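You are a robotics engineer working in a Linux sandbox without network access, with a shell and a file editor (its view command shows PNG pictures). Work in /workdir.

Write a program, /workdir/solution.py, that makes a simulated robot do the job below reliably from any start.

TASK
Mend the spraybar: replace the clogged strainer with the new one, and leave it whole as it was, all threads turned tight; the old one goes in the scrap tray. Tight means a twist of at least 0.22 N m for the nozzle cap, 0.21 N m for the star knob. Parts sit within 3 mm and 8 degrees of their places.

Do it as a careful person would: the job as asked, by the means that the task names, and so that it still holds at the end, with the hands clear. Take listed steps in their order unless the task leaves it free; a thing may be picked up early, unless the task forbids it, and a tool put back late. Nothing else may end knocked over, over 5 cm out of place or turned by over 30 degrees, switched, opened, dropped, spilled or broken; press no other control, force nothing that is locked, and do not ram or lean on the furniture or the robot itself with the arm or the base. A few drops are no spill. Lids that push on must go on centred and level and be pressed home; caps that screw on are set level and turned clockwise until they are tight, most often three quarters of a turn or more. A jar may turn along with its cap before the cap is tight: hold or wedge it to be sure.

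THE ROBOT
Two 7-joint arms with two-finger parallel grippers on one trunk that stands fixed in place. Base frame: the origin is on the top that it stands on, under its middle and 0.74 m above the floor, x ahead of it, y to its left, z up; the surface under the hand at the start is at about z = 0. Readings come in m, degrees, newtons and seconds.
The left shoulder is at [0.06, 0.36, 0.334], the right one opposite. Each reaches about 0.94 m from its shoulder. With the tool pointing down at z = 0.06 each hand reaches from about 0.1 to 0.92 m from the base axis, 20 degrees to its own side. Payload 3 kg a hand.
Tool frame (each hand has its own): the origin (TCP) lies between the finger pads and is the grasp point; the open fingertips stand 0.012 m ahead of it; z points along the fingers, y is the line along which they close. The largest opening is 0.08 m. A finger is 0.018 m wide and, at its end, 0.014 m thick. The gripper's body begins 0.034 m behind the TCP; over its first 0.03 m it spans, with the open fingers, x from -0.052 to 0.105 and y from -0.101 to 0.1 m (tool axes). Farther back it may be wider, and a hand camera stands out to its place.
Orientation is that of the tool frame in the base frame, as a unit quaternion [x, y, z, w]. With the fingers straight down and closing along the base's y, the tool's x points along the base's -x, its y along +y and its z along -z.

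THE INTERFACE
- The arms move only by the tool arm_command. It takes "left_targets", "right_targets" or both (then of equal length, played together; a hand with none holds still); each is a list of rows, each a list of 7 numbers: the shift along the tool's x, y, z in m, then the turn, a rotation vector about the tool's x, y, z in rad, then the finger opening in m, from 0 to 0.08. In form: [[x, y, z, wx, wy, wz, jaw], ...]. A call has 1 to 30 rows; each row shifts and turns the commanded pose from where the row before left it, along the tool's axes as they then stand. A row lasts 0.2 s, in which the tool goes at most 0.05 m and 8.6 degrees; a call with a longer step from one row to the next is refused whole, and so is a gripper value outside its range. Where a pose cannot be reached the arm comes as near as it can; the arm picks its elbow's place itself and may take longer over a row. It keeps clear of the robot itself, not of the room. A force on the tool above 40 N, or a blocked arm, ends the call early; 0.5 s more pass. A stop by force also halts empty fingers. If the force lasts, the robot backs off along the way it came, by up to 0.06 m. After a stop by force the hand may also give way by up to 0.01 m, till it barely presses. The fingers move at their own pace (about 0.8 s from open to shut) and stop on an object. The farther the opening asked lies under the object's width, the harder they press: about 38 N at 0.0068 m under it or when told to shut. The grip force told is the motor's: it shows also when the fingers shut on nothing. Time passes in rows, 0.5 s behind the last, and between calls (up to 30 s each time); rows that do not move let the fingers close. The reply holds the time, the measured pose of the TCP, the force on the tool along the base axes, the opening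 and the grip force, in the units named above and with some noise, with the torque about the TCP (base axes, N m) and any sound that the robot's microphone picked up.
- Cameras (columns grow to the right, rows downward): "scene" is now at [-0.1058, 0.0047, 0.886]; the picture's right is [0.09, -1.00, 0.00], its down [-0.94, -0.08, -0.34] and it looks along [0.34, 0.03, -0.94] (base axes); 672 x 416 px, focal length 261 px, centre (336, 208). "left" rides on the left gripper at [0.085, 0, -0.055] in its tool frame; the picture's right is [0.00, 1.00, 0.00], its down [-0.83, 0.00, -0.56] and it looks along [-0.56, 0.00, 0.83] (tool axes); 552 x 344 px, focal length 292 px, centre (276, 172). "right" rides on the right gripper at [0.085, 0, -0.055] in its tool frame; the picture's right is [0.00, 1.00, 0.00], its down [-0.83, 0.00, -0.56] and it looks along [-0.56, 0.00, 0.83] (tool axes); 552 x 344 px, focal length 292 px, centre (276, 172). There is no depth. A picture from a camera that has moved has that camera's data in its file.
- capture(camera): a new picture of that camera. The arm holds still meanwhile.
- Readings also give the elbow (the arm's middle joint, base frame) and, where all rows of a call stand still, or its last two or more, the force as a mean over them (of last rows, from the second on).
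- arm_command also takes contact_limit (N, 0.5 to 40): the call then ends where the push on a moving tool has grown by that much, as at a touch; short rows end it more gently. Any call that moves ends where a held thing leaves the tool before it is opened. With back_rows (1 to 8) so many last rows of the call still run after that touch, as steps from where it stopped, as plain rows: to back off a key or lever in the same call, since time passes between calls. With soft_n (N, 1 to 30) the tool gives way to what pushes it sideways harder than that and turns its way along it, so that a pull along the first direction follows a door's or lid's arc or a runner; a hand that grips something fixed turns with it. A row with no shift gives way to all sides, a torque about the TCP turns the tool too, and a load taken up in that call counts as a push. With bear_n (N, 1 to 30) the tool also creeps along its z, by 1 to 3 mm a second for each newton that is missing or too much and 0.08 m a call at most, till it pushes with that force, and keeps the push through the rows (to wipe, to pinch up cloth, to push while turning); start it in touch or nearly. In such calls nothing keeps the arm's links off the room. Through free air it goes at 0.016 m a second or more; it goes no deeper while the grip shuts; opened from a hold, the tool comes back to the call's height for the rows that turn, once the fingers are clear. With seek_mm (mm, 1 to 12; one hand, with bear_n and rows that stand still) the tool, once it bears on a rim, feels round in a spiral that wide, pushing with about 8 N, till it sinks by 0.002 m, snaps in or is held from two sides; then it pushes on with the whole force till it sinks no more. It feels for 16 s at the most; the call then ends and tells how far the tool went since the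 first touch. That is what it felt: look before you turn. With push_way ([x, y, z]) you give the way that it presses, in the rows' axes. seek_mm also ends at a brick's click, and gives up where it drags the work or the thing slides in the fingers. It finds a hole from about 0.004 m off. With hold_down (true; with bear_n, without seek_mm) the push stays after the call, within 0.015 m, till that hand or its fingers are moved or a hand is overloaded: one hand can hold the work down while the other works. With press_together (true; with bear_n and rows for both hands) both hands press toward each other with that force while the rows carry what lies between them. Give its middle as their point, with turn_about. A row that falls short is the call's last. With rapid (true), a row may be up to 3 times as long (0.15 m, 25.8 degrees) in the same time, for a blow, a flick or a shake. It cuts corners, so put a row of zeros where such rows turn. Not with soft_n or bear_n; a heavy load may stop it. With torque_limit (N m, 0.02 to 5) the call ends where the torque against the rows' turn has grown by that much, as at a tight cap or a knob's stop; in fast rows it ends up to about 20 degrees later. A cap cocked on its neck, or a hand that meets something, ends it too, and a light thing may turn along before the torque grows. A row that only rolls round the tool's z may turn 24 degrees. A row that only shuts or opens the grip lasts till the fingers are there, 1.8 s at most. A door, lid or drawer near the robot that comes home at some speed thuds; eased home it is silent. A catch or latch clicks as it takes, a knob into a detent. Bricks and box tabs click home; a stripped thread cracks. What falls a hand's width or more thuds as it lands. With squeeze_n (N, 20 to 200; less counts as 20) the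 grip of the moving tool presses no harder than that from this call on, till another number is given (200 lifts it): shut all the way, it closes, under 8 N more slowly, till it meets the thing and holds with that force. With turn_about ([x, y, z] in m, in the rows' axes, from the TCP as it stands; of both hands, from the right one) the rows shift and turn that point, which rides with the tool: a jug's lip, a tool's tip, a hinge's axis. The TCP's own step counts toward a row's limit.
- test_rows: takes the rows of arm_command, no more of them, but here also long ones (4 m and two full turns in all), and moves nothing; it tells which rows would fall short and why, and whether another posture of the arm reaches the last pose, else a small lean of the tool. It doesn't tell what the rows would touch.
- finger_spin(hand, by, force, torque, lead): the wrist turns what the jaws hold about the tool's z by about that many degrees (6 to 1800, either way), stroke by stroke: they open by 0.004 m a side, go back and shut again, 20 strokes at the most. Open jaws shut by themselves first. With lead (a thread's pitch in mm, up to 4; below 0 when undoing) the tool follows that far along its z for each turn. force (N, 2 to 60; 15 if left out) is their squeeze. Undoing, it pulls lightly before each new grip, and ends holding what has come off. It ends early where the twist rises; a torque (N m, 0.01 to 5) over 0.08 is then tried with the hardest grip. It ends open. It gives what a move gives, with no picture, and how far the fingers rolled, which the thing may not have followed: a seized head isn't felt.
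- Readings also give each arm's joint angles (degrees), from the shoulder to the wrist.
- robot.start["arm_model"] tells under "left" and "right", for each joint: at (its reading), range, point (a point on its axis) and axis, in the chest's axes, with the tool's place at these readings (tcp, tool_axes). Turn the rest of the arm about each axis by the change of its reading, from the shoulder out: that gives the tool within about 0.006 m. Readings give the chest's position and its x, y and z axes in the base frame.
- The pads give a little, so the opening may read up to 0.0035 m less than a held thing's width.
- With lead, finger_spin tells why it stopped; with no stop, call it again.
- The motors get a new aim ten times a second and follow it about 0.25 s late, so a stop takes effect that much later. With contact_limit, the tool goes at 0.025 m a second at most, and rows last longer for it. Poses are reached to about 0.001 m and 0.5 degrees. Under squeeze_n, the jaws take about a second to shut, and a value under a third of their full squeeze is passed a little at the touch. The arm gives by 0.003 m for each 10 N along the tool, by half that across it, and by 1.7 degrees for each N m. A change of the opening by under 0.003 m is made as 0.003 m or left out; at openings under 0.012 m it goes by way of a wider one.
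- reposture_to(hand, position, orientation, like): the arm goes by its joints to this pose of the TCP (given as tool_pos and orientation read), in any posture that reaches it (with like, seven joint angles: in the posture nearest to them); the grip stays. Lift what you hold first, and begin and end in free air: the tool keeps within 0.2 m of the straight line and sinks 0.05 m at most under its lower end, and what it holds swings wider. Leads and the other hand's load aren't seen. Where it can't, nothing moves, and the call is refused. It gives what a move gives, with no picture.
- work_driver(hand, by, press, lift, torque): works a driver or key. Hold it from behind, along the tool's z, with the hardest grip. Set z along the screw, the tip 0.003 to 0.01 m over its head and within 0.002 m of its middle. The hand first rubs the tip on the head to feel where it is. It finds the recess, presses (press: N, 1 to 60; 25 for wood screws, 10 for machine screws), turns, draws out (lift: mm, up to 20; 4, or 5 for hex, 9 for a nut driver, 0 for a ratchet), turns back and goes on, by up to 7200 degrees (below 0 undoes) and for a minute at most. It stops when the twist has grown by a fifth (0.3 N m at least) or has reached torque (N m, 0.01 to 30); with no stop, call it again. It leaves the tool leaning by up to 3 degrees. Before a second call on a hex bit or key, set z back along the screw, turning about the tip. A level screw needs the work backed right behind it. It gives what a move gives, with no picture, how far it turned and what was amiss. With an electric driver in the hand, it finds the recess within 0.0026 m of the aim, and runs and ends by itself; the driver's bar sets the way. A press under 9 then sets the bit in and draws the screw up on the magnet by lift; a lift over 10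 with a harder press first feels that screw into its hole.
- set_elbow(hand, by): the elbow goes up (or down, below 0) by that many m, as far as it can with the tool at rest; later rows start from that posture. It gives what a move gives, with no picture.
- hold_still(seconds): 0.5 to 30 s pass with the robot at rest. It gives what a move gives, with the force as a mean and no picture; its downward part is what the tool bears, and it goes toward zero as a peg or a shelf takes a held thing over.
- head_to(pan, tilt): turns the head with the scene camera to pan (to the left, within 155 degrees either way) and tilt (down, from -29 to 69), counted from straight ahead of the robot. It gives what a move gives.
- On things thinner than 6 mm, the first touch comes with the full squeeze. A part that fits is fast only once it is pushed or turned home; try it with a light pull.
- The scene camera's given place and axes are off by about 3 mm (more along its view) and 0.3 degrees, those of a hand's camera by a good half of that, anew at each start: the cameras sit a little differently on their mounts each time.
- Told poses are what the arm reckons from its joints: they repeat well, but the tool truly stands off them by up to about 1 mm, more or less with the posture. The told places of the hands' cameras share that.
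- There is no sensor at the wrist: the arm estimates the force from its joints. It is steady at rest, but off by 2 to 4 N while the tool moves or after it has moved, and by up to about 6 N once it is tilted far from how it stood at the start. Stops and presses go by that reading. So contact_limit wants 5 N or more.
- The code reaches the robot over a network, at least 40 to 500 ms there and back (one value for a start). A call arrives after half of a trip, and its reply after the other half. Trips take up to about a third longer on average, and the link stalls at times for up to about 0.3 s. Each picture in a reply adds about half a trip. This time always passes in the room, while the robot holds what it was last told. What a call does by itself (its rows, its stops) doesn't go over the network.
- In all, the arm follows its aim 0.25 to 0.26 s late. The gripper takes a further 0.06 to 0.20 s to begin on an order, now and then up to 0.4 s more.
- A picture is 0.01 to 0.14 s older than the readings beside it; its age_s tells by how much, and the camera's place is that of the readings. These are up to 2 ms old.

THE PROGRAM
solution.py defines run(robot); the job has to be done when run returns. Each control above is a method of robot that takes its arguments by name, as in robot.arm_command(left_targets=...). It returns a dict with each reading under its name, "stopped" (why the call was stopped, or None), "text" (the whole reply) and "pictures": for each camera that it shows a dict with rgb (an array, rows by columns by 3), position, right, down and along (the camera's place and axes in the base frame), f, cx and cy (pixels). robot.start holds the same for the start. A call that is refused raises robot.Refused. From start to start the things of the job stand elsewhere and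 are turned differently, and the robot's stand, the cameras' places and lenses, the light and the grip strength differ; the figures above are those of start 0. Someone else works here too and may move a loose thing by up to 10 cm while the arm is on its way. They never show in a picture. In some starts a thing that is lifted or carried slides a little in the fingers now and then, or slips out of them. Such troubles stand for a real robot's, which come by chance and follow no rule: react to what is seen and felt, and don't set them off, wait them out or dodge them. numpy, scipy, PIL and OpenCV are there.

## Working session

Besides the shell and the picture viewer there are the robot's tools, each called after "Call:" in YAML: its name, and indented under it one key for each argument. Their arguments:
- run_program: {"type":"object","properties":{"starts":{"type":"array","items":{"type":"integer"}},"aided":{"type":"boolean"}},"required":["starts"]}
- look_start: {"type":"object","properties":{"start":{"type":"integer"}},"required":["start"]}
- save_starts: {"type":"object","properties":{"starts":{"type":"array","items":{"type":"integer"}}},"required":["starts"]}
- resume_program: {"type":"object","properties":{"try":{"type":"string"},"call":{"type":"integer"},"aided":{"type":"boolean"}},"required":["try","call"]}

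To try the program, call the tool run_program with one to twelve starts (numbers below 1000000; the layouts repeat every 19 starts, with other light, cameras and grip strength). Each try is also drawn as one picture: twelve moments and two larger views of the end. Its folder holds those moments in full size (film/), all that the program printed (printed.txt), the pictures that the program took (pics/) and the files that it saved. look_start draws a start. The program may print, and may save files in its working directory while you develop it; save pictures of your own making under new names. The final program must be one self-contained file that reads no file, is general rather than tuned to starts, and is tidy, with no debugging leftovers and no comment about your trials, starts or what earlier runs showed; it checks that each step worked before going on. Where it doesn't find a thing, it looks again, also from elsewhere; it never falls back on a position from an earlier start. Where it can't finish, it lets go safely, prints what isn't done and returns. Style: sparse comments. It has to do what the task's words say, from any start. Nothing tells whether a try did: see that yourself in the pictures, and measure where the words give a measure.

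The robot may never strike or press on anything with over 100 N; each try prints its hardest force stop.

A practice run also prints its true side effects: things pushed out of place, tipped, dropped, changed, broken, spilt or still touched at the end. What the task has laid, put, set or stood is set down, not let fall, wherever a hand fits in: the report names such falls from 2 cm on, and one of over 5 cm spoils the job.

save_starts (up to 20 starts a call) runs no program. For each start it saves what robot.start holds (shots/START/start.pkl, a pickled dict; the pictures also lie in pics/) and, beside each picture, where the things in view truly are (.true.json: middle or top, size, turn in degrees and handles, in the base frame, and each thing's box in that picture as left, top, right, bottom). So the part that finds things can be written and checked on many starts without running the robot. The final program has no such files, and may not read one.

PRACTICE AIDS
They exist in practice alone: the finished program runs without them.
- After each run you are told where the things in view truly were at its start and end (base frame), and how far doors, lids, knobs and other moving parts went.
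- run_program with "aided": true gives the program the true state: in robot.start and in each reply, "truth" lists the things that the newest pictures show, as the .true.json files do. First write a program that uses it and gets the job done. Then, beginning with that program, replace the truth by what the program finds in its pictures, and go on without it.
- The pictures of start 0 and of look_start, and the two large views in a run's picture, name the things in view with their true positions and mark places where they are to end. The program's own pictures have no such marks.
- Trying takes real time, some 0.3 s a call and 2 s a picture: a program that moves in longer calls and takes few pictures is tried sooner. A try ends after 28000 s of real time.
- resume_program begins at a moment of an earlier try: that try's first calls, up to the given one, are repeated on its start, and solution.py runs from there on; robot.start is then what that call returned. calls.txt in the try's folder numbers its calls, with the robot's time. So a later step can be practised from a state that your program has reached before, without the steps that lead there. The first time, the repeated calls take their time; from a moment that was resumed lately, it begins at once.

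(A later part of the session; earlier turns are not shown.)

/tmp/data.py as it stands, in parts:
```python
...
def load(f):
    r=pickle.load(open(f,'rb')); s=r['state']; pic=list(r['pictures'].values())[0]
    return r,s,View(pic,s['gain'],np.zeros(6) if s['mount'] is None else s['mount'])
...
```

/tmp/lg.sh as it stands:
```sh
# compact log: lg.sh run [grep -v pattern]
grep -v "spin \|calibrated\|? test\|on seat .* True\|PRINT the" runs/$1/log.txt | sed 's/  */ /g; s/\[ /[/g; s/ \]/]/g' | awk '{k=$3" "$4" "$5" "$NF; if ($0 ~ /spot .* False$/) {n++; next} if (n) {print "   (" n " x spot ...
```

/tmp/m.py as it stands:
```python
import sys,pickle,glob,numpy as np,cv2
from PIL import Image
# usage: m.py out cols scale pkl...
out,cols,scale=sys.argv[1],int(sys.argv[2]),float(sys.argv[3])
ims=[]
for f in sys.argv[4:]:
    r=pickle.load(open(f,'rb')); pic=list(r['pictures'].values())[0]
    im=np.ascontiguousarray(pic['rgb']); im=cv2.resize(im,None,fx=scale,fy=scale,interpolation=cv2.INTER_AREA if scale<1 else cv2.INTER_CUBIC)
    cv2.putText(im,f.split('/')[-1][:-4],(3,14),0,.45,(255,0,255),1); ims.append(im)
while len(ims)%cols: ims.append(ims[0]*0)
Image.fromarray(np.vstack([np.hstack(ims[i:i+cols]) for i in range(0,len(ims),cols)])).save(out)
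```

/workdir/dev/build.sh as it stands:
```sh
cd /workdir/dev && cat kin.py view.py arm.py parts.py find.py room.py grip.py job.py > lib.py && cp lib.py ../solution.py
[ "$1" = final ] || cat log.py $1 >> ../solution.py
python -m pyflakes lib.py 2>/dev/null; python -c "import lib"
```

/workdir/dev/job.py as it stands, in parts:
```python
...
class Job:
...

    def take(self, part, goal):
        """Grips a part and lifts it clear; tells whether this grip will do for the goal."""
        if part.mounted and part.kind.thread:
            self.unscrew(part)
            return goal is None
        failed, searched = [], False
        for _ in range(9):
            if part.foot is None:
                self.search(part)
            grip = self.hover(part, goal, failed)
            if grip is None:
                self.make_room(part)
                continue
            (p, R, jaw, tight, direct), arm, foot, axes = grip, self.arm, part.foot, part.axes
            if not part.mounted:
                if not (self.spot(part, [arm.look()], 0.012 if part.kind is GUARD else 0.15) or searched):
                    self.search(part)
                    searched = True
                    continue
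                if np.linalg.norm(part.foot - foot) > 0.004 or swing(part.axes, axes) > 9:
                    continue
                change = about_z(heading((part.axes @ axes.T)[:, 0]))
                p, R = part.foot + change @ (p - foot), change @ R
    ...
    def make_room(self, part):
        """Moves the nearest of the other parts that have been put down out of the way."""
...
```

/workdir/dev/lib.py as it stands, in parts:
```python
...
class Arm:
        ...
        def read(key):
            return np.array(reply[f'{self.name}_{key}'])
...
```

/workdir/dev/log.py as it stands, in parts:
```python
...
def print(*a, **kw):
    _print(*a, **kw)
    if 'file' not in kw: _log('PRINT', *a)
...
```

```bash
cd /workdir && sh /tmp/lg.sh 025_start1 | sed -n '5,200p' | grep -v "^.*hold .*lean 0/[01]$"; sh /tmp/lg.sh 025_start12 | sed -n '5,200p' | head -90
```

```text
[16 27] == STEP 1 take off the right knob
[59 246] DROPPED right knob [0.2928 -0.089 0.1343]
[63 253] on seat right knob False
[66 255] spot right knob True [0.189 -0.079 0.] err [-1. -0.3 0.] lean 0/0
[66 255] spot tray True [0.311 -0.235 0.] err [-1.1 0.2 0.] lean 0/0
[66 255] == STEP 2 take off the left knob
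[115 485] DROPPED left knob [0.2638 0.2557 0.1283]
[119 497] spot left knob True [0.279 0.253 0.] err [-1. -0.6 0.] lean 0/0
[119 497] spot block True [0.301 0.39 0.] err [-1.4 -0.1 -0.] lean 0/0
[119 497] hover left knob None
[119 497] TROUBLE no hand fits at the left knob
[119 497] == STEP 3 take off the guard
[121 503] hover guard ('r [0.31 0.101 0.132] yaw 90 tilt 0 roll 0', 'jaw 0.062', '', '')
[140 512] DROPPED guard [0.4448 -0.2749 0.1404]
[144 527] spot guard True [0.467 -0.37 0.] err [-18.3 87.8 0.] lean 0/0
[144 527] spot tray True [0.308 -0.233 0.] err [1.8 -2.1 0.] lean 0/0
[144 527] == STEP 4 take off the cap
[147 534] spot new strainer True [0.233 0.439 0.007] err [8.9 -23. 7.8] lean 82/0
[171 613] DROPPED cap [0.2739 0.1454 0.1412]
[175 624] spot cap True [0.264 0.151 0.] err [-0.5 -0.1 0.] lean 0/0
[178 634] hover cap ('r [0.261 0.151 0.059] yaw 10 tilt -27 roll 0', 'jaw 0.046', '', '')
[179 634] spot cap True [0.264 0.151 0.] err [-0.4 -0.3 0.] lean 0/0
[209 654] spot cap True [0.24 0.16 0.] err [0.3 -0.4 0.] lean 0/0
[209 654] == STEP 5 take out the tip
[211 657] hover tip ('r [0.311 0.145 0.134] yaw -15 tilt 0 roll -0', 'jaw 0.025', '', '')
[230 666] DROPPED tip [0.2913 0.1322 0.1155]
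[234 673] on seat tip False
   (3 x spot False)
[246 684] on seat tip False
[249 689] spot tip True [0.1 0.085 0.003] err [0.1 -0.7 -3.] lean 38/106
[249 689] == STEP 6 put the clogged strainer in the tray
[251 694] hover clogged strainer ('r [0.311 0.146 0.123] yaw 60 tilt 8 roll -0', 'jaw 0.033', '', '')
[262 703] DROPPED clogged strainer [0.3698 -0.0561 0.1688]
[266 711] spot clogged strainer True [0.367 -0.07 0.007] err [-0.7 -1.6 -0.2] lean 82/81
[266 711] hover clogged strainer None
[266 711] TROUBLE no hand fits at the clogged strainer
[266 711] == STEP 7 fit the new strainer
[273 730] hover new strainer ('l [0.222 0.471 0.056] yaw 104 tilt 53 roll 0', 'jaw 0.029', 'TIGHT', 'relay')
[274 730] spot new strainer True [0.236 0.431 0.] err [-0.2 0.6 0.] lean 0/0
[282 754] hover new strainer ('r [0.238 0.431 0.072] yaw 150 tilt -15 roll -0', 'jaw 0.033', '', '')
[283 754] spot new strainer True [0.237 0.432 0.] err [-1. -0.3 0.] lean 0/0
[294 764] DROPPED new strainer [0.3121 0.1446 0.129]
[300 773] == STEP 8 fit the tip
[303 782] hover tip ('r [0.113 0.09 0.056] yaw 13 tilt 45 roll -0', 'jaw 0.025', '', '')
[304 782] spot tip True [0.109 0.097 0.012] err [-0.4 -0. 0.] lean 106/106
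[306 786] hover tip ('r [0.106 0.078 0.051] yaw 84 tilt 8 roll 0', 'jaw 0.025', '', 'relay')
[307 786] spot tip True [0.108 0.098 0.012] err [-0.1 -0.7 0.] lean 106/106
[316 795] hold tip r [0.106 0.077 0.029] yaw 84 tilt 8 roll -0 op 0.0126 dz -21.1 err [-0. 0.1 -5.9] lean 106/93
[326 795] ! go park ['stopped in row 1 (right hand): the held thing left the tool; the commanded pose is now the']
[330 802] spot tip True [0.11 0.097 0.012] err [-0.1 -0.7 0.] lean 106/106
[333 812] hover tip ('r [0.105 0.076 0.051] yaw -103 tilt -8 roll 0', 'jaw 0.025', '', 'relay')
[334 812] spot tip True [0.109 0.097 0.012] err [-0.5 -1. 0.] lean 106/106
[342 819] ! move shift ['stopped in row 2 (right hand): the held thing left the tool; the commanded pose is now the']
[346 824] spot tip True [0.109 0.096 0.012] err [-0.2 0.9 0.] lean 106/106
[348 829] hover tip ('r [0.105 0.075 0.05] yaw -100 tilt -8 roll -0', 'jaw 0.025', '', 'relay')
[349 829] spot tip True [0.109 0.098 0.012] err [-0.4 -0.6 0.] lean 106/106
[358 838] hold tip r [0.106 0.077 0.029] yaw -97 tilt -8 roll 0 op 0.0120 dz -23.7 err [-0.6 -1.7 -0.8] lean 112/106
[369 843] hold tip r [0.117 0.077 0.031] yaw -97 tilt -14 roll -0 op 0.0120 dz -23.8 err [-0.5 -2.4 -0.7] lean 106/100
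[374 848] spot tip True [0.12 0.098 0.012] err [-0.1 -0.6 0.] lean 106/106
[377 857] hover tip ('r [0.118 0.078 0.047] yaw 82 tilt 0 roll 0', 'jaw 0.025', '', 'relay')
[378 857] spot tip True [0.12 0.098 0.012] err [-0.2 -0.5 0.] lean 106/106
[387 867] hold tip r [0.118 0.077 0.029] yaw 83 tilt -0 roll -0 op 0.0120 dz -19.5 err [0.2 0.2 -0.6] lean 106/106
[387 867] TROUBLE no room for the tip
[387 867] PRINT Stopped: no room for the tip. Not done: fit the tip; fit the cap; fit the guard; fit the left knob; fit the right knob
[387 867] cpu 24 s
[16 30] == STEP 1 take off the right knob
[64 292] DROPPED right knob [0.2273 -0.1455 0.1352]
[68 303] on seat right knob False
   (3 x spot False)
[83 338] on seat right knob False
   (1 x spot False)
[89 343] spot right knob True [0.25 -0.208 0.] err [-7.5 -6.1 6.] lean 0/90
[89 343] spot tray True [0.208 -0.287 0.] err [2.1 2.3 0.] lean 0/0
[91 348] hover right knob ('l [0.25 -0.209 0.052] yaw 101 tilt -8 roll -0', 'jaw 0.043', '', '')
   (6 x spot False)
[112 381] spot right knob True [0.249 -0.207 0.] err [-7.2 -7. 6.] lean 0/90
[112 381] spot tray True [0.208 -0.288 0.] err [1.5 3.3 0.] lean 0/0
[114 387] hover right knob ('l [0.249 -0.207 0.052] yaw 101 tilt -8 roll -0', 'jaw 0.043', '', '')
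   (1 x spot False)
[126 402] hover right knob ('l [0.25 -0.208 0.051] yaw 101 tilt -8 roll 0', 'jaw 0.043', '', '')
   (5 x spot False)
[144 432] spot right knob True [0.26 -0.211 0.] err [-8.9 -1. 7.] lean 0/90
[144 432] spot tray True [0.207 -0.287 0.] err [2.7 1.8 0.] lean 0/0
[146 437] hover right knob ('l [0.26 -0.213 0.053] yaw -94 tilt 15 roll -0', 'jaw 0.043', '', '')
   (1 x spot False)
[158 451] hover right knob ('l [0.26 -0.214 0.053] yaw -94 tilt 25 roll -0', 'jaw 0.043', '', '')
   (5 x spot False)
[175 474] spot right knob True [0.27 -0.213 0.] err [-9.3 0.5 7.] lean 0/90
[175 474] spot tray True [0.207 -0.287 0.] err [2.8 1.9 0.] lean 0/0
[177 480] hover right knob ('l [0.27 -0.215 0.051] yaw 86 tilt -8 roll 0', 'jaw 0.043', '', '')
   (1 x spot False)
[189 499] hover right knob ('l [0.27 -0.216 0.053] yaw -109 tilt 25 roll 0', 'jaw 0.043', '', '')
   (5 x spot False)
[206 523] spot right knob True [0.282 -0.216 0.] err [-9.9 1.6 6.] lean 0/90
[206 523] spot tray True [0.207 -0.287 0.] err [2.6 1.6 0.] lean 0/0
[208 527] hover right knob ('l [0.284 -0.216 0.05] yaw -169 tilt -8 roll 0', 'jaw 0.043', '', '')
   (1 x spot False)
[228 543] hold right knob l [0.32 -0.18 0.032] yaw 162 tilt -8 roll 0 op 0.0311 dz -0.1 err [-9.4 4.4 6.3] lean 0/90
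   (1 x spot False)
[239 556] spot right knob True [0.319 -0.181 0.] err [-9.4 5.7 6.] lean 0/90
[239 556] spot tray True [0.206 -0.289 0.] err [4. 1.8 0.] lean 0/0
[239 556] == STEP 2 take off the left knob
[299 1008] DROPPED left knob [0.2737 0.2525 0.1241]
[303 1022] spot left knob True [0.279 0.254 0.] err [-2.1 -0.1 0.] lean 0/0
[303 1022] spot block True [0.202 0.341 0.] err [-1.7 -1. 0.] lean 0/0
[305 1027] hover left knob ('r [0.281 0.255 0.052] yaw -179 tilt -21 roll -0', 'jaw 0.043', '', '')
[306 1027] spot left knob True [0.278 0.254 0.] err [-0.8 0.4 0.] lean 0/0
[325 1043] hold left knob r [0.342 0.34 0.033] yaw -180 tilt -21 roll -0 op 0.0311 dz -1.7 err [0.7 0.1 -1.9] lean 8/0
[330 1050] lowered left knob short by 2.4
[333 1053] spot left knob True [0.339 0.34 0.] err [-0.1 0.2 0.] lean 0/0
[333 1053] == STEP 3 take off the guard
[335 1058] hover guard ('r [0.21 0.049 0.133] yaw 90 tilt -0 roll 0', 'jaw 0.062', '', '')
[354 1069] DROPPED guard [0.3051 -0.0208 0.1056]
[358 1082] spot guard True [0.312 0.067 0.] err [-2.8 -93.9 12.] lean 0/3
[358 1082] hover guard None
[360 1088] hover new strainer ('r [0.274 0.106 0.071] yaw -0 tilt 25 roll -0', 'jaw 0.033', '', '')
[361 1088] spot new strainer True [0.27 0.108 0.] err [-0.2 0. 0.] lean 0/0
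Traceback (most recent call last):
 File "solution.py", line 1599, in run
 try: _run(_Robot(robot))
 ~~~~^^^^^^^^^^^^^^^
 File "solution.py", line 1497, in run
 steps[0][1]()
 ~~~~~~~~~~~^^
 File "solution.py", line 1588, in do
 f(); _S['drop'] = None
 ~^^
 File "solution.py", line 1433, in remove_guard
 self.bring(self.guard, None)
 ~~~~~~~~~~^^^^^^^^^^^^^^^^^^
 File "solution.py", line 1338, in bring
 direct = self.take(part, goal)
 File "solution.py", line 1155, in take
 self.make_room(part)
 ~~~~~~~~~~~~~~^^^^^^
 File "solution.py", line 1189, in make_room
 self.bring(others[np.argmin(gaps)], None, wanted=part)
 ~~~~~~~~~~^^^^^^^^^^^^^^^^^^^^^^^^^^^^^^^^^^^^^^^^^^^^
 File "solution.py", line 1340, in bring
 return self.park(part, wanted)
 ~~~~~~~~~^^^^^^^^^^^^^^
 File "solution.py", line 1275, in park
 places, yaws, cost = self.free_places(part, wanted, relay)
 ~~~~~~~~~~~~~~~~^^^^^^^^^^^^^^^^^^^^^
 File "solution.py", line 1263, in free_places
 cost = 6 * apart(places, self.arm.p if relay else part.seat)[:, None] + 14 * (0.07 - room)
 ~~~~~^^^^^^^^^^^^^^^^^^^^^^^^^^^^^^^^^^^^^^^^^^^^
 File "solution.py", line 46, in apart
 return np.linalg.norm((np.asarray(a) - b)[..., :2], axis=-1)
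 ~~~~~~~~~~~~~~^~~
TypeError: unsupported operand type(s) for -: 'float' and 'NoneType'
[369 1098] PRINT CRASH TypeError("unsupported operand type(s) for -: 'float' and 'NoneType'")
[369 1098] cpu 15 s
```

```bash
cd /workdir && cat > /tmp/where.py <<'E'
import sys,pickle,glob,numpy as np
run,name,a,b=sys.argv[1],sys.argv[2],int(sys.argv[3]),int(sys.argv[4])
for f in sorted(glob.glob(f'/workdir/runs/{run}/s*.pkl')):
    n=int(f.split('/')[-1][1:4])
    if a<=n<=b:
        r=pickle.load(open(f,'rb'))
        print(n,[(t['centre'],t['tilt']) for t in r['truth'] if t['name']==name and 'centre' in t and t['centre'][2]<0.088],end='; ')
print()
E
python /tmp/where.py 025_start7 'star knob' 60 102; python /tmp/where.py 025_start8 'star knob' 60 130; python /tmp/m.py /tmp/a.png 3 0.9 runs/025_start7/s064* runs/025_start7/s07[03]* runs/025_start8/s063* runs/025_start8/s073* runs/025_start8/s124* runs/025_start12/s089* runs/025_start12/s092* runs/025_start12/s228*; ls runs/025_start7 | sed -n 12,30p | tr '\n' ' '
```

```text
64 [([0.097, 0.16, 0.009], 180)]; 67 [([0.097, 0.16, 0.009], 180)]; 71 [([0.097, 0.16, 0.009], 180)]; 74 [([0.097, 0.16, 0.009], 180)]; 77 [([0.097, 0.16, 0.009], 180)]; 80 [([0.097, 0.16, 0.009], 180)]; 83 [([0.097, 0.16, 0.009], 180)]; 86 [([0.097, 0.16, 0.009], 180)]; 89 [([0.097, 0.16, 0.009], 180)]; 92 [([0.097, 0.16, 0.009], 180)]; 95 [([0.097, 0.16, 0.009], 180)]; 98 [([0.097, 0.16, 0.009], 180)]; 101 [([0.097, 0.16, 0.009], 180)]; 
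63 []; 66 []; 69 []; 73 []; 84 []; 87 []; 90 []; 93 []; 124 []; 
s024_calibrate.pkl s027_calibrate.pkl s031_calibrate.pkl s064_view_of.pkl s067_view_of.pkl s071_view_of.pkl s074_view_of.pkl s077_view_of.pkl s080_view_of.pkl s083_view_of.pkl s086_view_of.pkl s089_view_of.pkl s092_view_of.pkl s095_view_of.pkl s098_view_of.pkl s101_view_of.pkl s111_calibrate.pkl s114_calibrate.pkl s117_calibrate.pkl Traceback (most recent call last):
  File "/tmp/m.py", line 7, in <module>
    r=pickle.load(open(f,'rb')); pic=list(r['pictures'].values())[0]
                  ~~~~^^^^^^^^
FileNotFoundError: [Errno 2] No such file or directory: 'runs/025_start7/s07[03]*'
```

View /tmp/a.png

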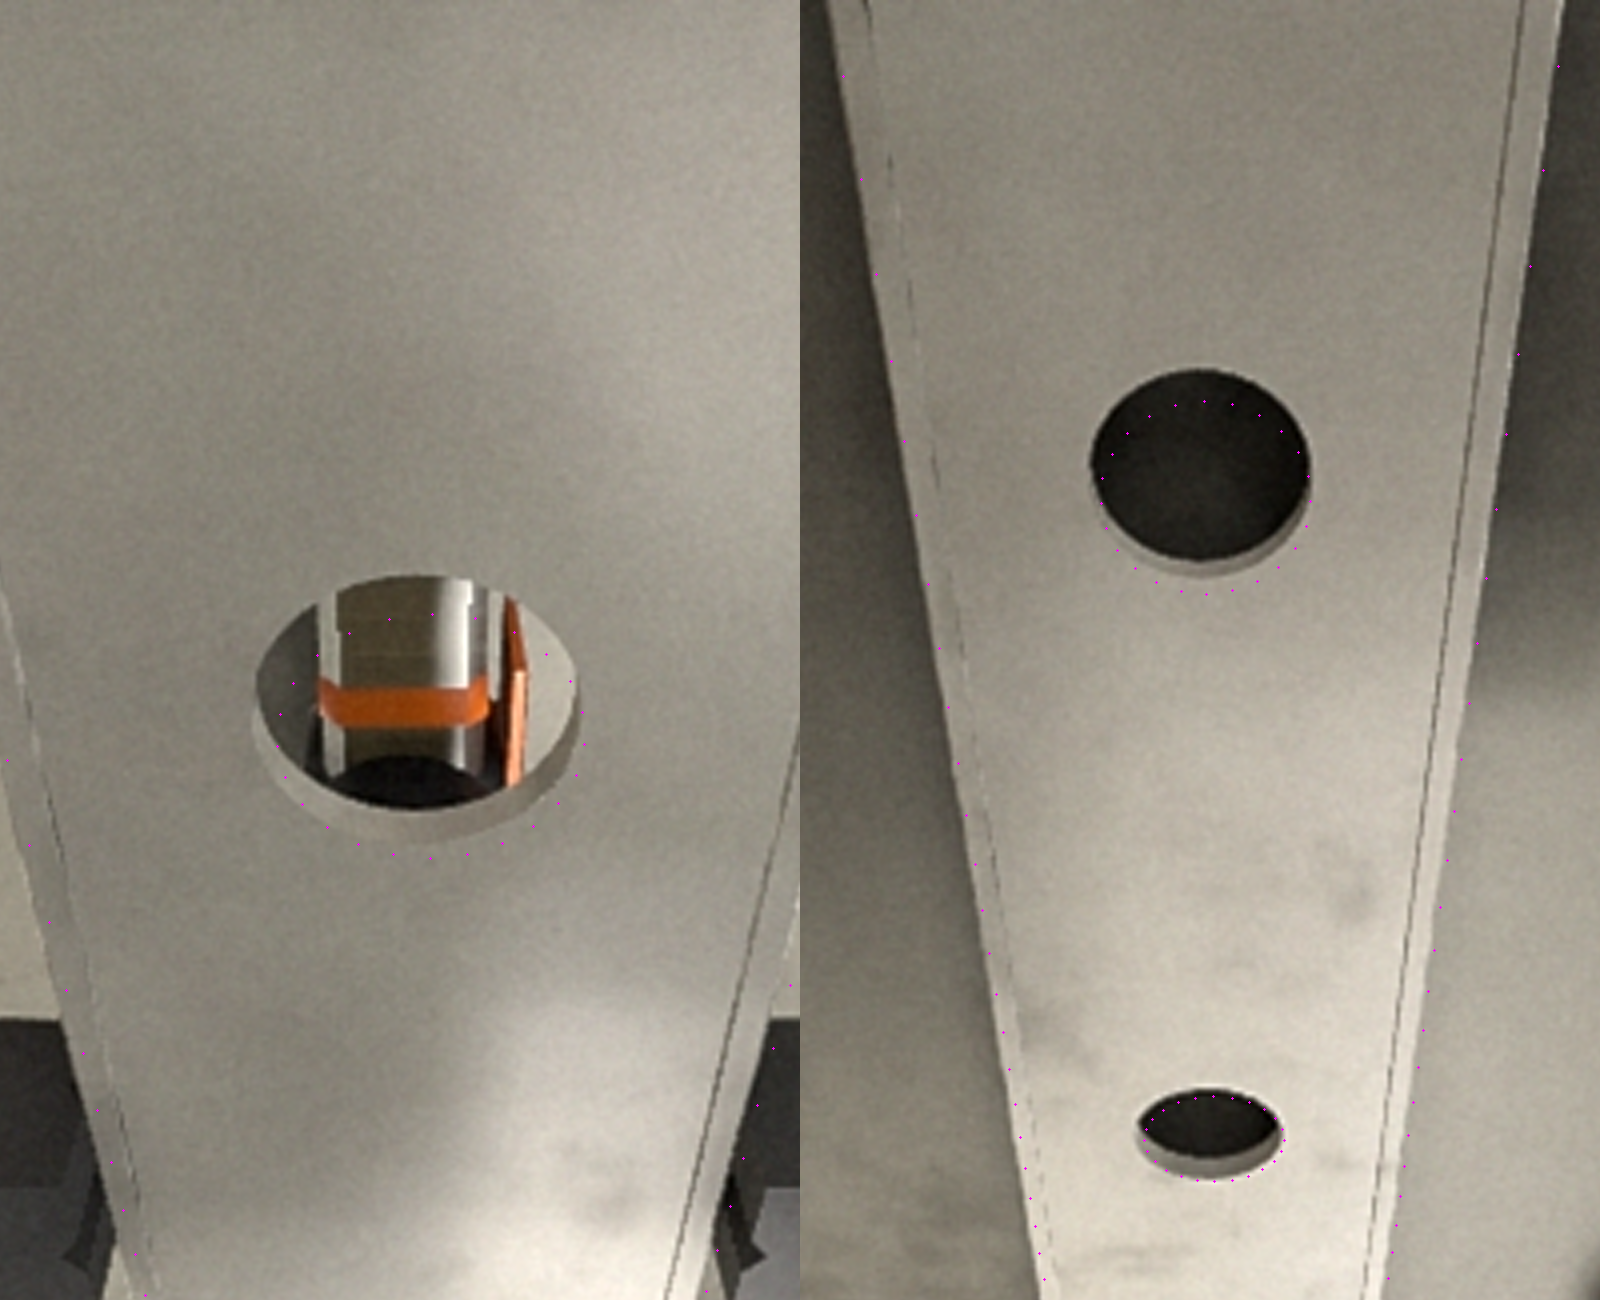

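```bash
cd /workdir && python /tmp/m.py /tmp/a.png 3 0.9 runs/025_start7/s064* runs/025_start7/s089* runs/025_start7/s101* runs/025_start8/s063* runs/025_start8/s073* runs/025_start8/s124* runs/025_start12/s089* runs/025_start12/s228* runs/025_start1/s147*; python - <<'E'
import pickle
for f in ['s063_view_of','s124_view_of']:
    r=pickle.load(open(f'/workdir/runs/025_start8/{f}.pkl','rb')); print([(t['name'],t.get('centre'),t.get('tilt')) for t in r['truth'] if 'knob' in t['name']], len(r['truth']))
E
```

```text
[] 0
[] 0
```

View /tmp/a.png

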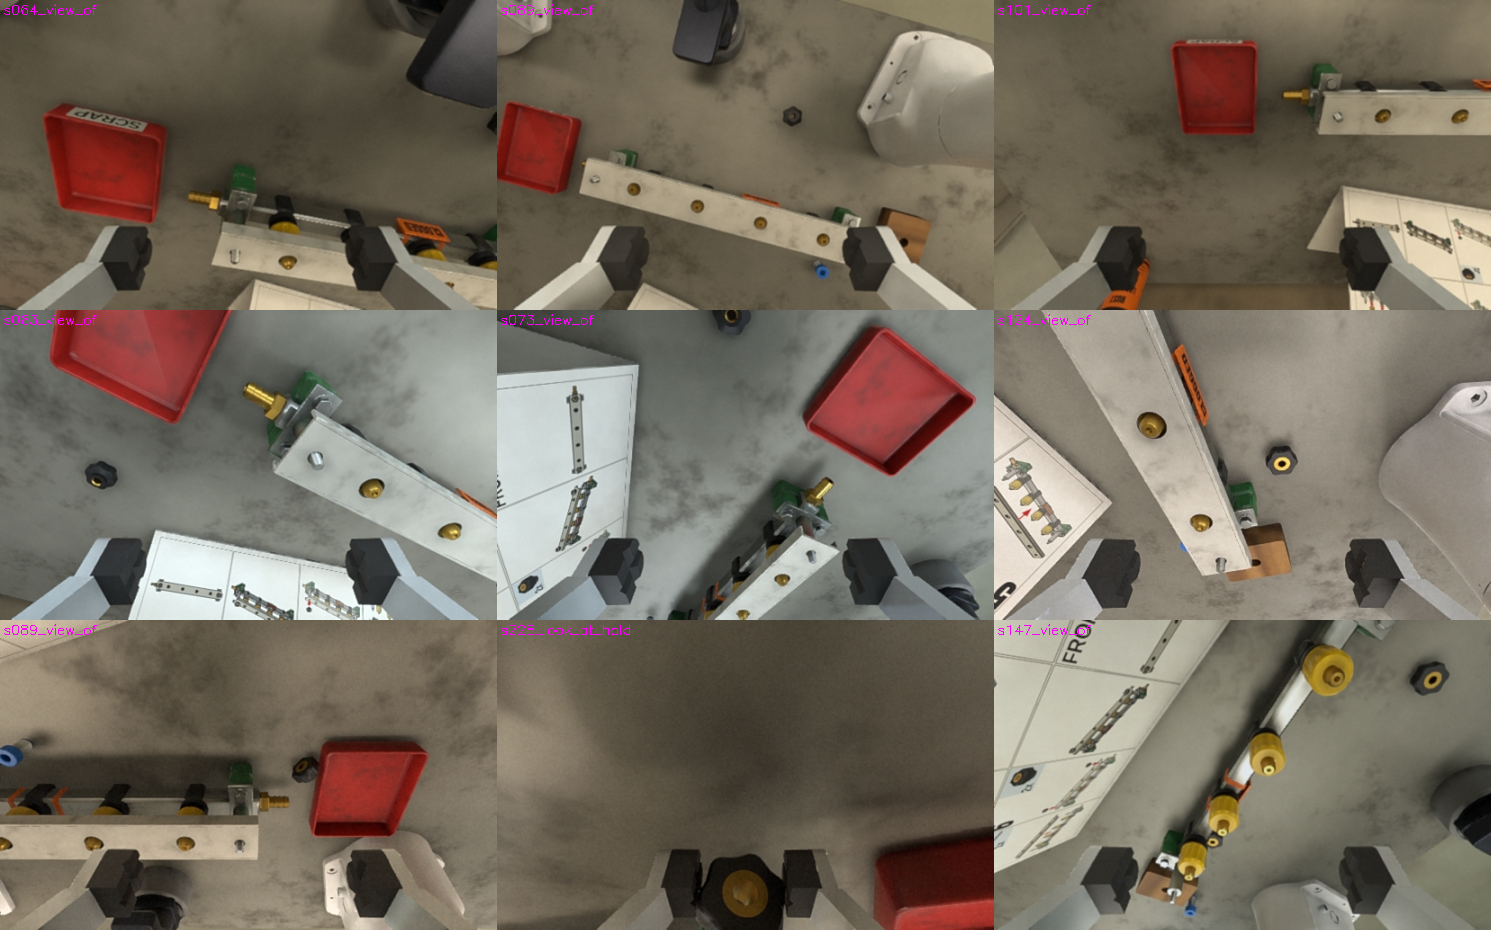

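```bash
cd /workdir && python - <<'E'
p='dev/job.py'; s=open(p).read()
s=s.replace("def take(self, part, goal):","def take(self, part, goal, wanted):")
s=s.replace("""            if grip is None:
                self.make_room(part)
""","""            if grip is None:
                if wanted:
                    break
                self.make_room(part)
""")
s=s.replace("direct = self.take(part, goal)","direct = self.take(part, goal, wanted)")
s=s.replace("self.arm.p if relay else part.seat)","self.arm.p if relay or part.seat is None else part.seat)")
open(p,'w').write(s)
E
export OMP_NUM_THREADS=1; sh dev/build.sh
```

```text
(no output)
```

Call:
run_program:
  starts: [100,105,106,109,97,98,101,104,108,110,111,112]
  aided: true

```text
start 100: the program ran to its end; ended at 1877 s after 544 calls; force stops 0; side effects: none; picture: runs/026_start100/film.png
truly, at the start (base frame, m): new strainer middle [0.183, 0.314, 0.017], turned 159.0 degrees; nozzle guard middle [0.21, 0.05, 0.089], turned -90.0 degrees; nozzle cap middle [0.21, 0.185, 0.075], turned -90.0 degrees; nozzle cap middle [0.21, 0.095, 0.075], turned -90.0 degrees; nozzle cap middle [0.21, 0.005, 0.075], turned -90.0 degrees; nozzle cap middle [0.21, -0.085, 0.075], turned -90.0 degrees; star knob middle [0.21, 0.238, 0.105], turned -90.0 degrees; star knob middle [0.21, -0.138, 0.105], turned -90.0 degrees; penetrating oil can middle [0.64, -0.5, 0.099], turned -96.0 degrees; leaflet middle [0.454, 0.132, 0.133], turned -99.0 degrees; scrap tray middle [0.21, -0.285, 0.014], turned -90.0 degrees; thread tape box middle [0.64, 0.57, 0.045], turned -86.0 degrees
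truly, at the end (base frame, m): brass tip middle [0.21, -0.085, 0.09], turned -90.0 degrees; nozzle guard middle [0.21, 0.049, 0.089], turned 90.0 degrees; nozzle cap middle [0.21, 0.185, 0.075], turned -90.0 degrees; nozzle cap middle [0.21, 0.095, 0.075], turned 77.0 degrees; nozzle cap middle [0.21, 0.005, 0.075], turned -90.0 degrees; nozzle cap middle [0.21, -0.085, 0.075], turned -90.0 degrees; star knob middle [0.21, 0.238, 0.105], turned 138.0 degrees; star knob middle [0.21, -0.138, 0.105], turned -48.0 degrees; clogged strainer middle [0.235, -0.287, 0.021], turned 180.0 degrees; scrap tray top [0.21, -0.285, 0.004], turned -90.0 degrees; leaflet middle [0.471, 0.142, 0.133], turned -95.0 degrees; strainer block middle [0.196, 0.373, 0.015], turned -70.0 degrees

start 105: the program ran to its end; ended at 762 s after 250 calls; force stops 0; side effects: none; picture: runs/026_start105/film.png
truly, at the start (base frame, m): brass tip middle [0.26, 0.235, 0.09], turned -90.0 degrees; new strainer middle [0.223, 0.265, 0.017], turned 150.0 degrees; brass tip middle [0.26, 0.145, 0.09], turned -90.0 degrees; brass tip middle [0.26, 0.055, 0.09], turned -90.0 degrees; brass tip middle [0.26, -0.035, 0.09], turned -90.0 degrees; nozzle guard middle [0.26, 0.1, 0.089], turned -90.0 degrees; nozzle cap middle [0.26, 0.235, 0.075], turned -90.0 degrees; nozzle cap middle [0.26, 0.145, 0.075], turned -90.0 degrees; nozzle cap middle [0.26, 0.055, 0.075], turned -90.0 degrees; nozzle cap middle [0.26, -0.035, 0.075], turned -90.0 degrees; star knob middle [0.26, 0.288, 0.105], turned -90.0 degrees; star knob middle [0.26, -0.088, 0.105], turned -90.0 degrees; scrap tray top [0.26, -0.235, 0.004], turned -90.0 degrees; leaflet middle [0.573, 0.161, 0.133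], turned -107.0 degrees; thread tape box middle [0.69, 0.62, 0.045], turned -86.0 degrees; strainer block middle [0.25, 0.39, 0.015], turned -90.0 degrees
truly, at the end (base frame, m): brass tip middle [0.26, 0.235, 0.09], turned -90.0 degrees; new strainer middle [0.223, 0.265, 0.017], turned 150.0 degrees; brass tip middle [0.159, 0.04, 0.012], turned -150.0 degrees; brass tip middle [0.26, 0.055, 0.09], turned -90.0 degrees; brass tip middle [0.26, -0.035, 0.09], turned -90.0 degrees; nozzle guard middle [0.44, -0.461, 0.007], turned -90.0 degrees; nozzle cap middle [0.26, 0.235, 0.075], turned -90.0 degrees; nozzle cap middle [0.159, 0.16, 0.015], turned -90.0 degrees; nozzle cap middle [0.26, 0.055, 0.075], turned -90.0 degrees; nozzle cap middle [0.26, -0.035, 0.075], turned -90.0 degrees; star knob middle [0.38, 0.34, 0.009], turned 2.0 degrees; star knob middle [0.14, -0.08, 0.009], turned -69.0 degrees; clogged strainer middle [0.258, -0.234, 0.021], turned -145.0 degrees; scrap tray top [0.26, -0.235, 0.004], turned -90.0 degrees; leaflet middle [0.573, 0.161, 0.133], turned -107.0 degrees; strainer block middle [0.25, 0.39, 0.015], turned -90.0 degrees
Stopped: no hand fits at the new strainer. Not done: fit the new strainer; fit the tip; fit the cap; fit the guard; fit the left knob; fit the right knob

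start 106: the program ran to its end; ended at 788 s after 272 calls; force stops 0; side effects: wj strainer2 is still touched; picture: runs/026_start106/film.png
truly, at the start (base frame, m): brass tip middle [0.26, 0.145, 0.09], turned -90.0 degrees; brass tip middle [0.26, 0.055, 0.09], turned -90.0 degrees; brass tip middle [0.26, -0.035, 0.09], turned -90.0 degrees; nozzle guard middle [0.26, 0.1, 0.089], turned -90.0 degrees; nozzle cap middle [0.26, 0.235, 0.075], turned -90.0 degrees; nozzle cap middle [0.26, 0.145, 0.075], turned -90.0 degrees; nozzle cap middle [0.26, 0.055, 0.075], turned -90.0 degrees; nozzle cap middle [0.26, -0.035, 0.075], turned -90.0 degrees; star knob middle [0.26, 0.288, 0.105], turned -90.0 degrees; star knob middle [0.26, -0.088, 0.105], turned -90.0 degrees; penetrating oil can middle [0.69, -0.45, 0.099], turned -96.0 degrees; leaflet middle [0.439, 0.115, 0.133], turned -100.0 degrees
truly, at the end (base frame, m): brass tip middle [0.26, 0.235, 0.09], turned -90.0 degrees; new strainer middle [0.233, 0.362, 0.024], turned 88.0 degrees; brass tip middle [0.26, 0.055, 0.09], turned -90.0 degrees; brass tip middle [0.26, -0.035, 0.09], turned -90.0 degrees; nozzle guard middle [0.44, -0.381, 0.007], turned -90.0 degrees; nozzle cap middle [0.26, 0.235, 0.075], turned -90.0 degrees; nozzle cap middle [0.14, 0.04, 0.015], turned 130.0 degrees; nozzle cap middle [0.26, 0.055, 0.075], turned -90.0 degrees; nozzle cap middle [0.26, -0.035, 0.075], turned -90.0 degrees; star knob middle [0.14, 0.14, 0.009], turned 100.0 degrees; star knob middle [0.139, -0.08, 0.009], turned -69.0 degrees; clogged strainer middle [0.256, -0.238, 0.021], turned -105.0 degrees; scrap tray top [0.26, -0.235, 0.004], turned -90.0 degrees; strainer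 block middle [0.174, 0.324, 0.015], turned -103.0 degrees; leaflet middle [0.439, 0.115, 0.133], turned -100.0 degrees
Stopped: no room for the new strainer. Not done: fit the new strainer; fit the tip; fit the cap; fit the guard; fit the left knob; fit the right knob

start 109: the program ran to its end; ended at 1366 s after 446 calls; force stops 0; side effects: none; picture: runs/026_start109/film.png
truly, at the start (base frame, m): brass tip middle [0.21, 0.135, 0.09], turned -90.0 degrees; brass tip middle [0.21, 0.045, 0.09], turned -90.0 degrees; brass tip middle [0.21, -0.045, 0.09], turned -90.0 degrees; brass tip middle [0.21, -0.135, 0.09], turned -90.0 degrees; nozzle guard middle [0.21, 0.0, 0.089], turned -90.0 degrees; star knob middle [0.21, 0.188, 0.105], turned -90.0 degrees; star knob middle [0.21, -0.188, 0.105], turned -90.0 degrees; penetrating oil can middle [0.64, -0.55, 0.099], turned -96.0 degrees; leaflet middle [0.525, 0.039, 0.133], turned -102.0 degrees; scrap tray middle [0.21, -0.335, 0.014], turned -90.0 degrees
truly, at the end (base frame, m): brass tip middle [0.21, 0.135, 0.09], turned -90.0 degrees; brass tip middle [0.21, 0.045, 0.09], turned 150.0 degrees; brass tip middle [0.21, -0.045, 0.09], turned -90.0 degrees; brass tip middle [0.21, -0.135, 0.09], turned -90.0 degrees; nozzle guard middle [0.21, 0.0, 0.089], turned -90.0 degrees; nozzle cap middle [0.21, -0.135, 0.075], turned -90.0 degrees; star knob middle [0.21, 0.188, 0.105], turned 122.0 degrees; star knob middle [0.21, -0.188, 0.105], turned 134.0 degrees; clogged strainer middle [0.235, -0.337, 0.021], turned -165.0 degrees; scrap tray top [0.21, -0.335, 0.004], turned -90.0 degrees; leaflet middle [0.525, 0.039, 0.133], turned -102.0 degrees
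the guard slipped out

start 97: the program ran to its end; ended at 1401 s after 421 calls; force stops 0; side effects: none; picture: runs/026_start97/film.png
truly, at the start (base frame, m): brass tip middle [0.31, 0.235, 0.09], turned -90.0 degrees; new strainer middle [0.268, 0.469, 0.017], turned -134.0 degrees; brass tip middle [0.31, 0.145, 0.09], turned -90.0 degrees; brass tip middle [0.31, 0.055, 0.09], turned -90.0 degrees; brass tip middle [0.31, -0.035, 0.09], turned -90.0 degrees; nozzle guard middle [0.31, 0.1, 0.089], turned -90.0 degrees; nozzle cap middle [0.31, 0.235, 0.075], turned -90.0 degrees; nozzle cap middle [0.31, 0.145, 0.075], turned -90.0 degrees; nozzle cap middle [0.31, 0.055, 0.075], turned -90.0 degrees; nozzle cap middle [0.31, -0.035, 0.075], turned -90.0 degrees; star knob middle [0.31, 0.288, 0.105], turned -90.0 degrees; star knob middle [0.31, -0.088, 0.105], turned -90.0 degrees; leaflet middle [0.529, -0.025, 0.133], turned -96.0 degrees; scrap tray middle [0.31, -0.235, 0.014], turned -90.0 degrees; strainer block middle [0.3, 0.39, 0.015], turned -90.0 degrees
truly, at the end (base frame, m): brass tip middle [0.31, 0.235, 0.09], turned -90.0 degrees; brass tip middle [0.309, 0.145, 0.09], turned -35.0 degrees; brass tip middle [0.31, 0.055, 0.09], turned -90.0 degrees; brass tip middle [0.31, -0.035, 0.09], turned -90.0 degrees; nozzle guard middle [0.31, 0.101, 0.089], turned -90.0 degrees; nozzle cap middle [0.31, 0.235, 0.075], turned -90.0 degrees; nozzle cap middle [0.31, 0.145, 0.075], turned 73.0 degrees; nozzle cap middle [0.31, 0.055, 0.075], turned -90.0 degrees; nozzle cap middle [0.31, -0.035, 0.075], turned -90.0 degrees; star knob middle [0.31, 0.288, 0.105], turned -163.0 degrees; star knob middle [0.31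, -0.088, 0.105], turned -24.0 degrees; clogged strainer middle [0.335, -0.237, 0.021], turned -120.0 degrees; scrap tray top [0.31, -0.235, 0.004], turned -90.0 degrees; leaflet middle [0.529, -0.025, 0.133], turned -96.0 degrees; strainer block middle [0.3, 0.39, 0.015], turned -90.0 degrees

start 98: the program ran to its end; ended at 1854 s after 430 calls; force stops 0; side effects: none; picture: runs/026_start98/film.png
truly, at the start (base frame, m): new strainer middle [0.108, 0.195, 0.017], turned 68.0 degrees; nozzle guard middle [0.21, 0.05, 0.089], turned -90.0 degrees; star knob middle [0.21, 0.238, 0.105], turned -90.0 degrees; star knob middle [0.21, -0.138, 0.105], turned -90.0 degrees; scrap tray top [0.21, -0.285, 0.004], turned -90.0 degrees; penetrating oil can middle [0.64, -0.5, 0.099], turned -96.0 degrees; leaflet middle [0.503, -0.023, 0.133], turned -90.0 degrees; thread tape box middle [0.64, 0.57, 0.045], turned -86.0 degrees; strainer block middle [0.2, 0.34, 0.015], turned -90.0 degrees
truly, at the end (base frame, m): brass tip middle [0.21, -0.085, 0.09], turned -90.0 degrees; nozzle guard middle [0.212, 0.05, 0.089], turned 90.0 degrees; nozzle cap middle [0.21, -0.085, 0.075], turned -90.0 degrees; star knob middle [0.21, 0.238, 0.105], turned 11.0 degrees; star knob middle [0.21, -0.138, 0.105], turned 13.0 degrees; clogged strainer middle [0.234, -0.286, 0.021], turned -180.0 degrees; scrap tray top [0.21, -0.285, 0.004], turned -90.0 degrees; leaflet middle [0.503, -0.023, 0.133], turned -90.0 degrees; strainer block middle [0.2, 0.34, 0.015], turned -90.0 degrees

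start 101: the program ran to its end; ended at 1477 s after 407 calls; force stops 0; side effects: none; picture: runs/026_start101/film.png
truly, at the start (base frame, m): brass tip middle [0.31, 0.235, 0.09], turned -90.0 degrees; new strainer middle [0.245, 0.282, 0.017], turned -50.0 degrees; brass tip middle [0.31, 0.145, 0.09], turned -90.0 degrees; brass tip middle [0.31, 0.055, 0.09], turned -90.0 degrees; brass tip middle [0.31, -0.035, 0.09], turned -90.0 degrees; nozzle guard middle [0.31, 0.1, 0.089], turned -90.0 degrees; star knob middle [0.31, 0.288, 0.105], turned -90.0 degrees; star knob middle [0.31, -0.088, 0.105], turned -90.0 degrees; scrap tray top [0.31, -0.235, 0.004], turned -90.0 degrees; leaflet middle [0.502, 0.078, 0.133], turned -85.0 degrees; strainer block middle [0.3, 0.39, 0.015], turned -90.0 degrees
truly, at the end (base frame, m): brass tip middle [0.31, 0.235, 0.09], turned -90.0 degrees; brass tip middle [0.31, 0.146, 0.09], turned -65.0 degrees; brass tip middle [0.31, 0.055, 0.09], turned -90.0 degrees; brass tip middle [0.31, -0.035, 0.09], turned -90.0 degrees; nozzle guard middle [0.311, 0.099, 0.089], turned 90.0 degrees; nozzle cap middle [0.31, -0.035, 0.075], turned -90.0 degrees; star knob middle [0.31, 0.288, 0.105], turned 129.0 degrees; star knob middle [0.31, -0.088, 0.105], turned -104.0 degrees; clogged strainer middle [0.336, -0.235, 0.021], turned -116.0 degrees; scrap tray top [0.31, -0.235, 0.004], turned -90.0 degrees; leaflet middle [0.502, 0.078, 0.133], turned -85.0 degrees; strainer block middle [0.3, 0.39, 0.015], turned -90.0 degrees
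the guard slipped out

start 104: the program ran to its end; ended at 1417 s after 406 calls; force stops 1, the hardest at 45 N; side effects: none; picture: runs/026_start104/film.png
truly, at the start (base frame, m): brass tip middle [0.26, 0.235, 0.09], turned -90.0 degrees; new strainer middle [0.317, 0.233, 0.017], turned 122.0 degrees; brass tip middle [0.26, 0.145, 0.09], turned -90.0 degrees; brass tip middle [0.26, 0.055, 0.09], turned -90.0 degrees; brass tip middle [0.26, -0.035, 0.09], turned -90.0 degrees; nozzle guard middle [0.26, 0.1, 0.089], turned -90.0 degrees; nozzle cap middle [0.26, 0.235, 0.075], turned -90.0 degrees; nozzle cap middle [0.26, 0.145, 0.075], turned -90.0 degrees; nozzle cap middle [0.26, 0.055, 0.075], turned -90.0 degrees; nozzle cap middle [0.26, -0.035, 0.075], turned -90.0 degrees; star knob middle [0.26, 0.288, 0.105], turned -90.0 degrees; star knob middle [0.26, -0.088, 0.105], turned -90.0 degrees; scrap tray top [0.26, -0.235, 0.004], turned -90.0 degrees; leaflet middle [0.566, 0.099, 0.133], turned -107.0 degrees; strainer block middle [0.25, 0.39, 0.015], turned -90.0 degrees; thread tape box middle [0.69, 0.62, 0.045], turned -86.0 degrees
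truly, at the end (base frame, m): brass tip middle [0.26, 0.235, 0.09], turned -90.0 degrees; brass tip middle [0.261, 0.145, 0.09], turned 118.0 degrees; brass tip middle [0.26, 0.055, 0.09], turned -90.0 degrees; brass tip middle [0.26, -0.035, 0.09], turned -90.0 degrees; nozzle guard middle [0.261, 0.1, 0.089], turned 90.0 degrees; nozzle cap middle [0.26, 0.235, 0.075], turned -90.0 degrees; nozzle cap middle [0.26, 0.145, 0.075], turned 83.0 degrees; nozzle cap middle [0.26, 0.055, 0.075], turned -90.0 degrees; nozzle cap middle [0.26, -0.035, 0.075], turned -90.0 degrees; star knob middle [0.26, 0.288, 0.105], turned 155.0 degrees; star knob middle [0.26, -0.088, 0.105], turned -104.0 degrees; clogged strainer middle [0.26, -0.234, 0.021], turned -105.0 degrees; scrap tray top [0.26, -0.235, 0.004], turned -90.0 degrees; leaflet middle [0.566, 0.099, 0.133], turned -107.0 degrees; strainer block middle [0.25, 0.39, 0.015], turned -90.0 degrees

start 108: the program ran to its end; ended at 1345 s after 405 calls; force stops 0; side effects: none; picture: runs/026_start108/film.png
truly, at the start (base frame, m): brass tip middle [0.31, 0.195, 0.09], turned -90.0 degrees; brass tip middle [0.31, 0.105, 0.09], turned -90.0 degrees; brass tip middle [0.31, 0.015, 0.09], turned -90.0 degrees; nozzle guard middle [0.31, 0.15, 0.089], turned -90.0 degrees; star knob middle [0.31, 0.338, 0.105], turned -90.0 degrees; star knob middle [0.31, -0.038, 0.105], turned -90.0 degrees; scrap tray top [0.31, -0.185, 0.004], turned -90.0 degrees; leaflet middle [0.612, 0.174, 0.133], turned -74.0 degrees; strainer block middle [0.3, 0.44, 0.015], turned -90.0 degrees; thread tape box middle [0.74, 0.67, 0.045], turned -86.0 degrees; scrap tray middle [0.31, -0.185, 0.014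], turned -90.0 degrees
truly, at the end (base frame, m): brass tip middle [0.31, 0.196, 0.09], turned -31.0 degrees; brass tip middle [0.31, 0.105, 0.09], turned -90.0 degrees; brass tip middle [0.31, 0.015, 0.09], turned -90.0 degrees; nozzle guard middle [0.31, 0.15, 0.089], turned 90.0 degrees; nozzle cap middle [0.31, 0.015, 0.075], turned -90.0 degrees; star knob middle [0.31, 0.338, 0.105], turned 20.0 degrees; star knob middle [0.31, -0.038, 0.105], turned 86.0 degrees; clogged strainer middle [0.338, -0.184, 0.021], turned -15.0 degrees; scrap tray top [0.31, -0.185, 0.004], turned -90.0 degrees; leaflet middle [0.612, 0.174, 0.133], turned -74.0 degrees; strainer block middle [0.3, 0.44, 0.015], turned -90.0 degrees

start 110: the program ran to its end; ended at 1555 s after 508 calls; force stops 0; side effects: none; picture: runs/026_start110/film.png
truly, at the start (base frame, m): brass tip middle [0.31, 0.285, 0.09], turned -90.0 degrees; new strainer middle [0.403, 0.206, 0.017], turned 113.0 degrees; brass tip middle [0.31, 0.195, 0.09], turned -90.0 degrees; brass tip middle [0.31, 0.105, 0.09], turned -90.0 degrees; brass tip middle [0.31, 0.015, 0.09], turned -90.0 degrees; nozzle guard middle [0.31, 0.15, 0.089], turned -90.0 degrees; star knob middle [0.31, 0.338, 0.105], turned -90.0 degrees; star knob middle [0.31, -0.038, 0.105], turned -90.0 degrees; scrap tray top [0.31, -0.185, 0.004], turned -90.0 degrees; leaflet middle [0.662, 0.131, 0.133], turned -81.0 degrees; strainer block middle [0.3, 0.44, 0.015], turned -90.0 degrees; penetrating oil can middle [0.74, -0.4, 0.099], turned -96.0 degrees; scrap tray middle [0.31, -0.185, 0.014], turned -90.0 degrees
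truly, at the end (base frame, m): brass tip middle [0.31, 0.285, 0.09], turned -90.0 degrees; brass tip middle [0.31, 0.195, 0.09], turned 147.0 degrees; brass tip middle [0.31, 0.105, 0.09], turned -90.0 degrees; brass tip middle [0.31, 0.015, 0.09], turned -90.0 degrees; nozzle guard middle [0.31, 0.149, 0.089], turned -90.0 degrees; nozzle cap middle [0.31, 0.015, 0.075], turned -90.0 degrees; star knob middle [0.31, 0.338, 0.105], turned 41.0 degrees; star knob middle [0.31, -0.038, 0.105], turned -64.0 degrees; clogged strainer middle [0.334, -0.175, 0.021], turned 42.0 degrees; scrap tray top [0.31, -0.185, 0.004], turned -90.0 degrees; leaflet middle [0.662, 0.131, 0.133], turned -81.0 degrees; strainer block middle [0.3, 0.44, 0.015], turned -90.0 degrees

start 111: the program ran to its end; ended at 1481 s after 437 calls; force stops 0; side effects: none; picture: runs/026_start111/film.png
truly, at the start (base frame, m): new strainer middle [0.198, 0.191, 0.017], turned 49.0 degrees; brass tip middle [0.26, -0.045, 0.09], turned -90.0 degrees; brass tip middle [0.26, -0.135, 0.09], turned -90.0 degrees; nozzle guard middle [0.26, 0.0, 0.089], turned -90.0 degrees; star knob middle [0.26, 0.188, 0.105], turned -90.0 degrees; star knob middle [0.26, -0.188, 0.105], turned -90.0 degrees; scrap tray top [0.26, -0.335, 0.004], turned -90.0 degrees; penetrating oil can middle [0.69, -0.55, 0.099], turned -96.0 degrees; leaflet middle [0.501, -0.066, 0.133], turned -75.0 degrees
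truly, at the end (base frame, m): brass tip middle [0.259, 0.045, 0.09], turned -83.0 degrees; brass tip middle [0.26, -0.045, 0.09], turned -90.0 degrees; brass tip middle [0.26, -0.135, 0.09], turned -90.0 degrees; nozzle guard middle [0.26, 0.0, 0.089], turned -90.0 degrees; nozzle cap middle [0.26, -0.135, 0.075], turned -90.0 degrees; star knob middle [0.26, 0.188, 0.105], turned 62.0 degrees; star knob middle [0.26, -0.188, 0.105], turned -112.0 degrees; clogged strainer middle [0.258, -0.338, 0.021], turned -111.0 degrees; scrap tray top [0.26, -0.335, 0.004], turned -90.0 degrees; strainer block middle [0.25, 0.29, 0.015], turned -90.0 degrees; leaflet middle [0.501, -0.066, 0.133], turned -75.0 degrees
the clogged strainer slipped out

start 112: the program ran to its end; ended at 1393 s after 422 calls; force stops 0; side effects: none; picture: runs/026_start112/film.png
truly, at the start (base frame, m): nozzle guard middle [0.31, 0.05, 0.089], turned -90.0 degrees; star knob middle [0.31, 0.238, 0.105], turned -90.0 degrees; star knob middle [0.31, -0.138, 0.105], turned -90.0 degrees; scrap tray top [0.31, -0.285, 0.004], turned -90.0 degrees; leaflet middle [0.544, -0.045, 0.133], turned -80.0 degrees; penetrating oil can middle [0.74, -0.5, 0.099], turned -96.0 degrees; strainer block middle [0.3, 0.34, 0.015], turned -90.0 degrees; scrap tray middle [0.31, -0.285, 0.014], turned -90.0 degrees
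truly, at the end (base frame, m): brass tip middle [0.31, 0.005, 0.09], turned -90.0 degrees; brass tip middle [0.31, -0.085, 0.09], turned -90.0 degrees; nozzle guard middle [0.31, 0.051, 0.089], turned 90.0 degrees; nozzle cap middle [0.31, 0.005, 0.075], turned -90.0 degrees; nozzle cap middle [0.31, -0.085, 0.075], turned -90.0 degrees; star knob middle [0.31, 0.238, 0.105], turned 95.0 degrees; star knob middle [0.31, -0.138, 0.105], turned -88.0 degrees; clogged strainer middle [0.311, -0.29, 0.021], turned 166.0 degrees; scrap tray top [0.31, -0.285, 0.004], turned -90.0 degrees; strainer block middle [0.3, 0.34, 0.015], turned -90.0 degrees; leaflet middle [0.544, -0.045, 0.133], turned -80.0 degrees
```

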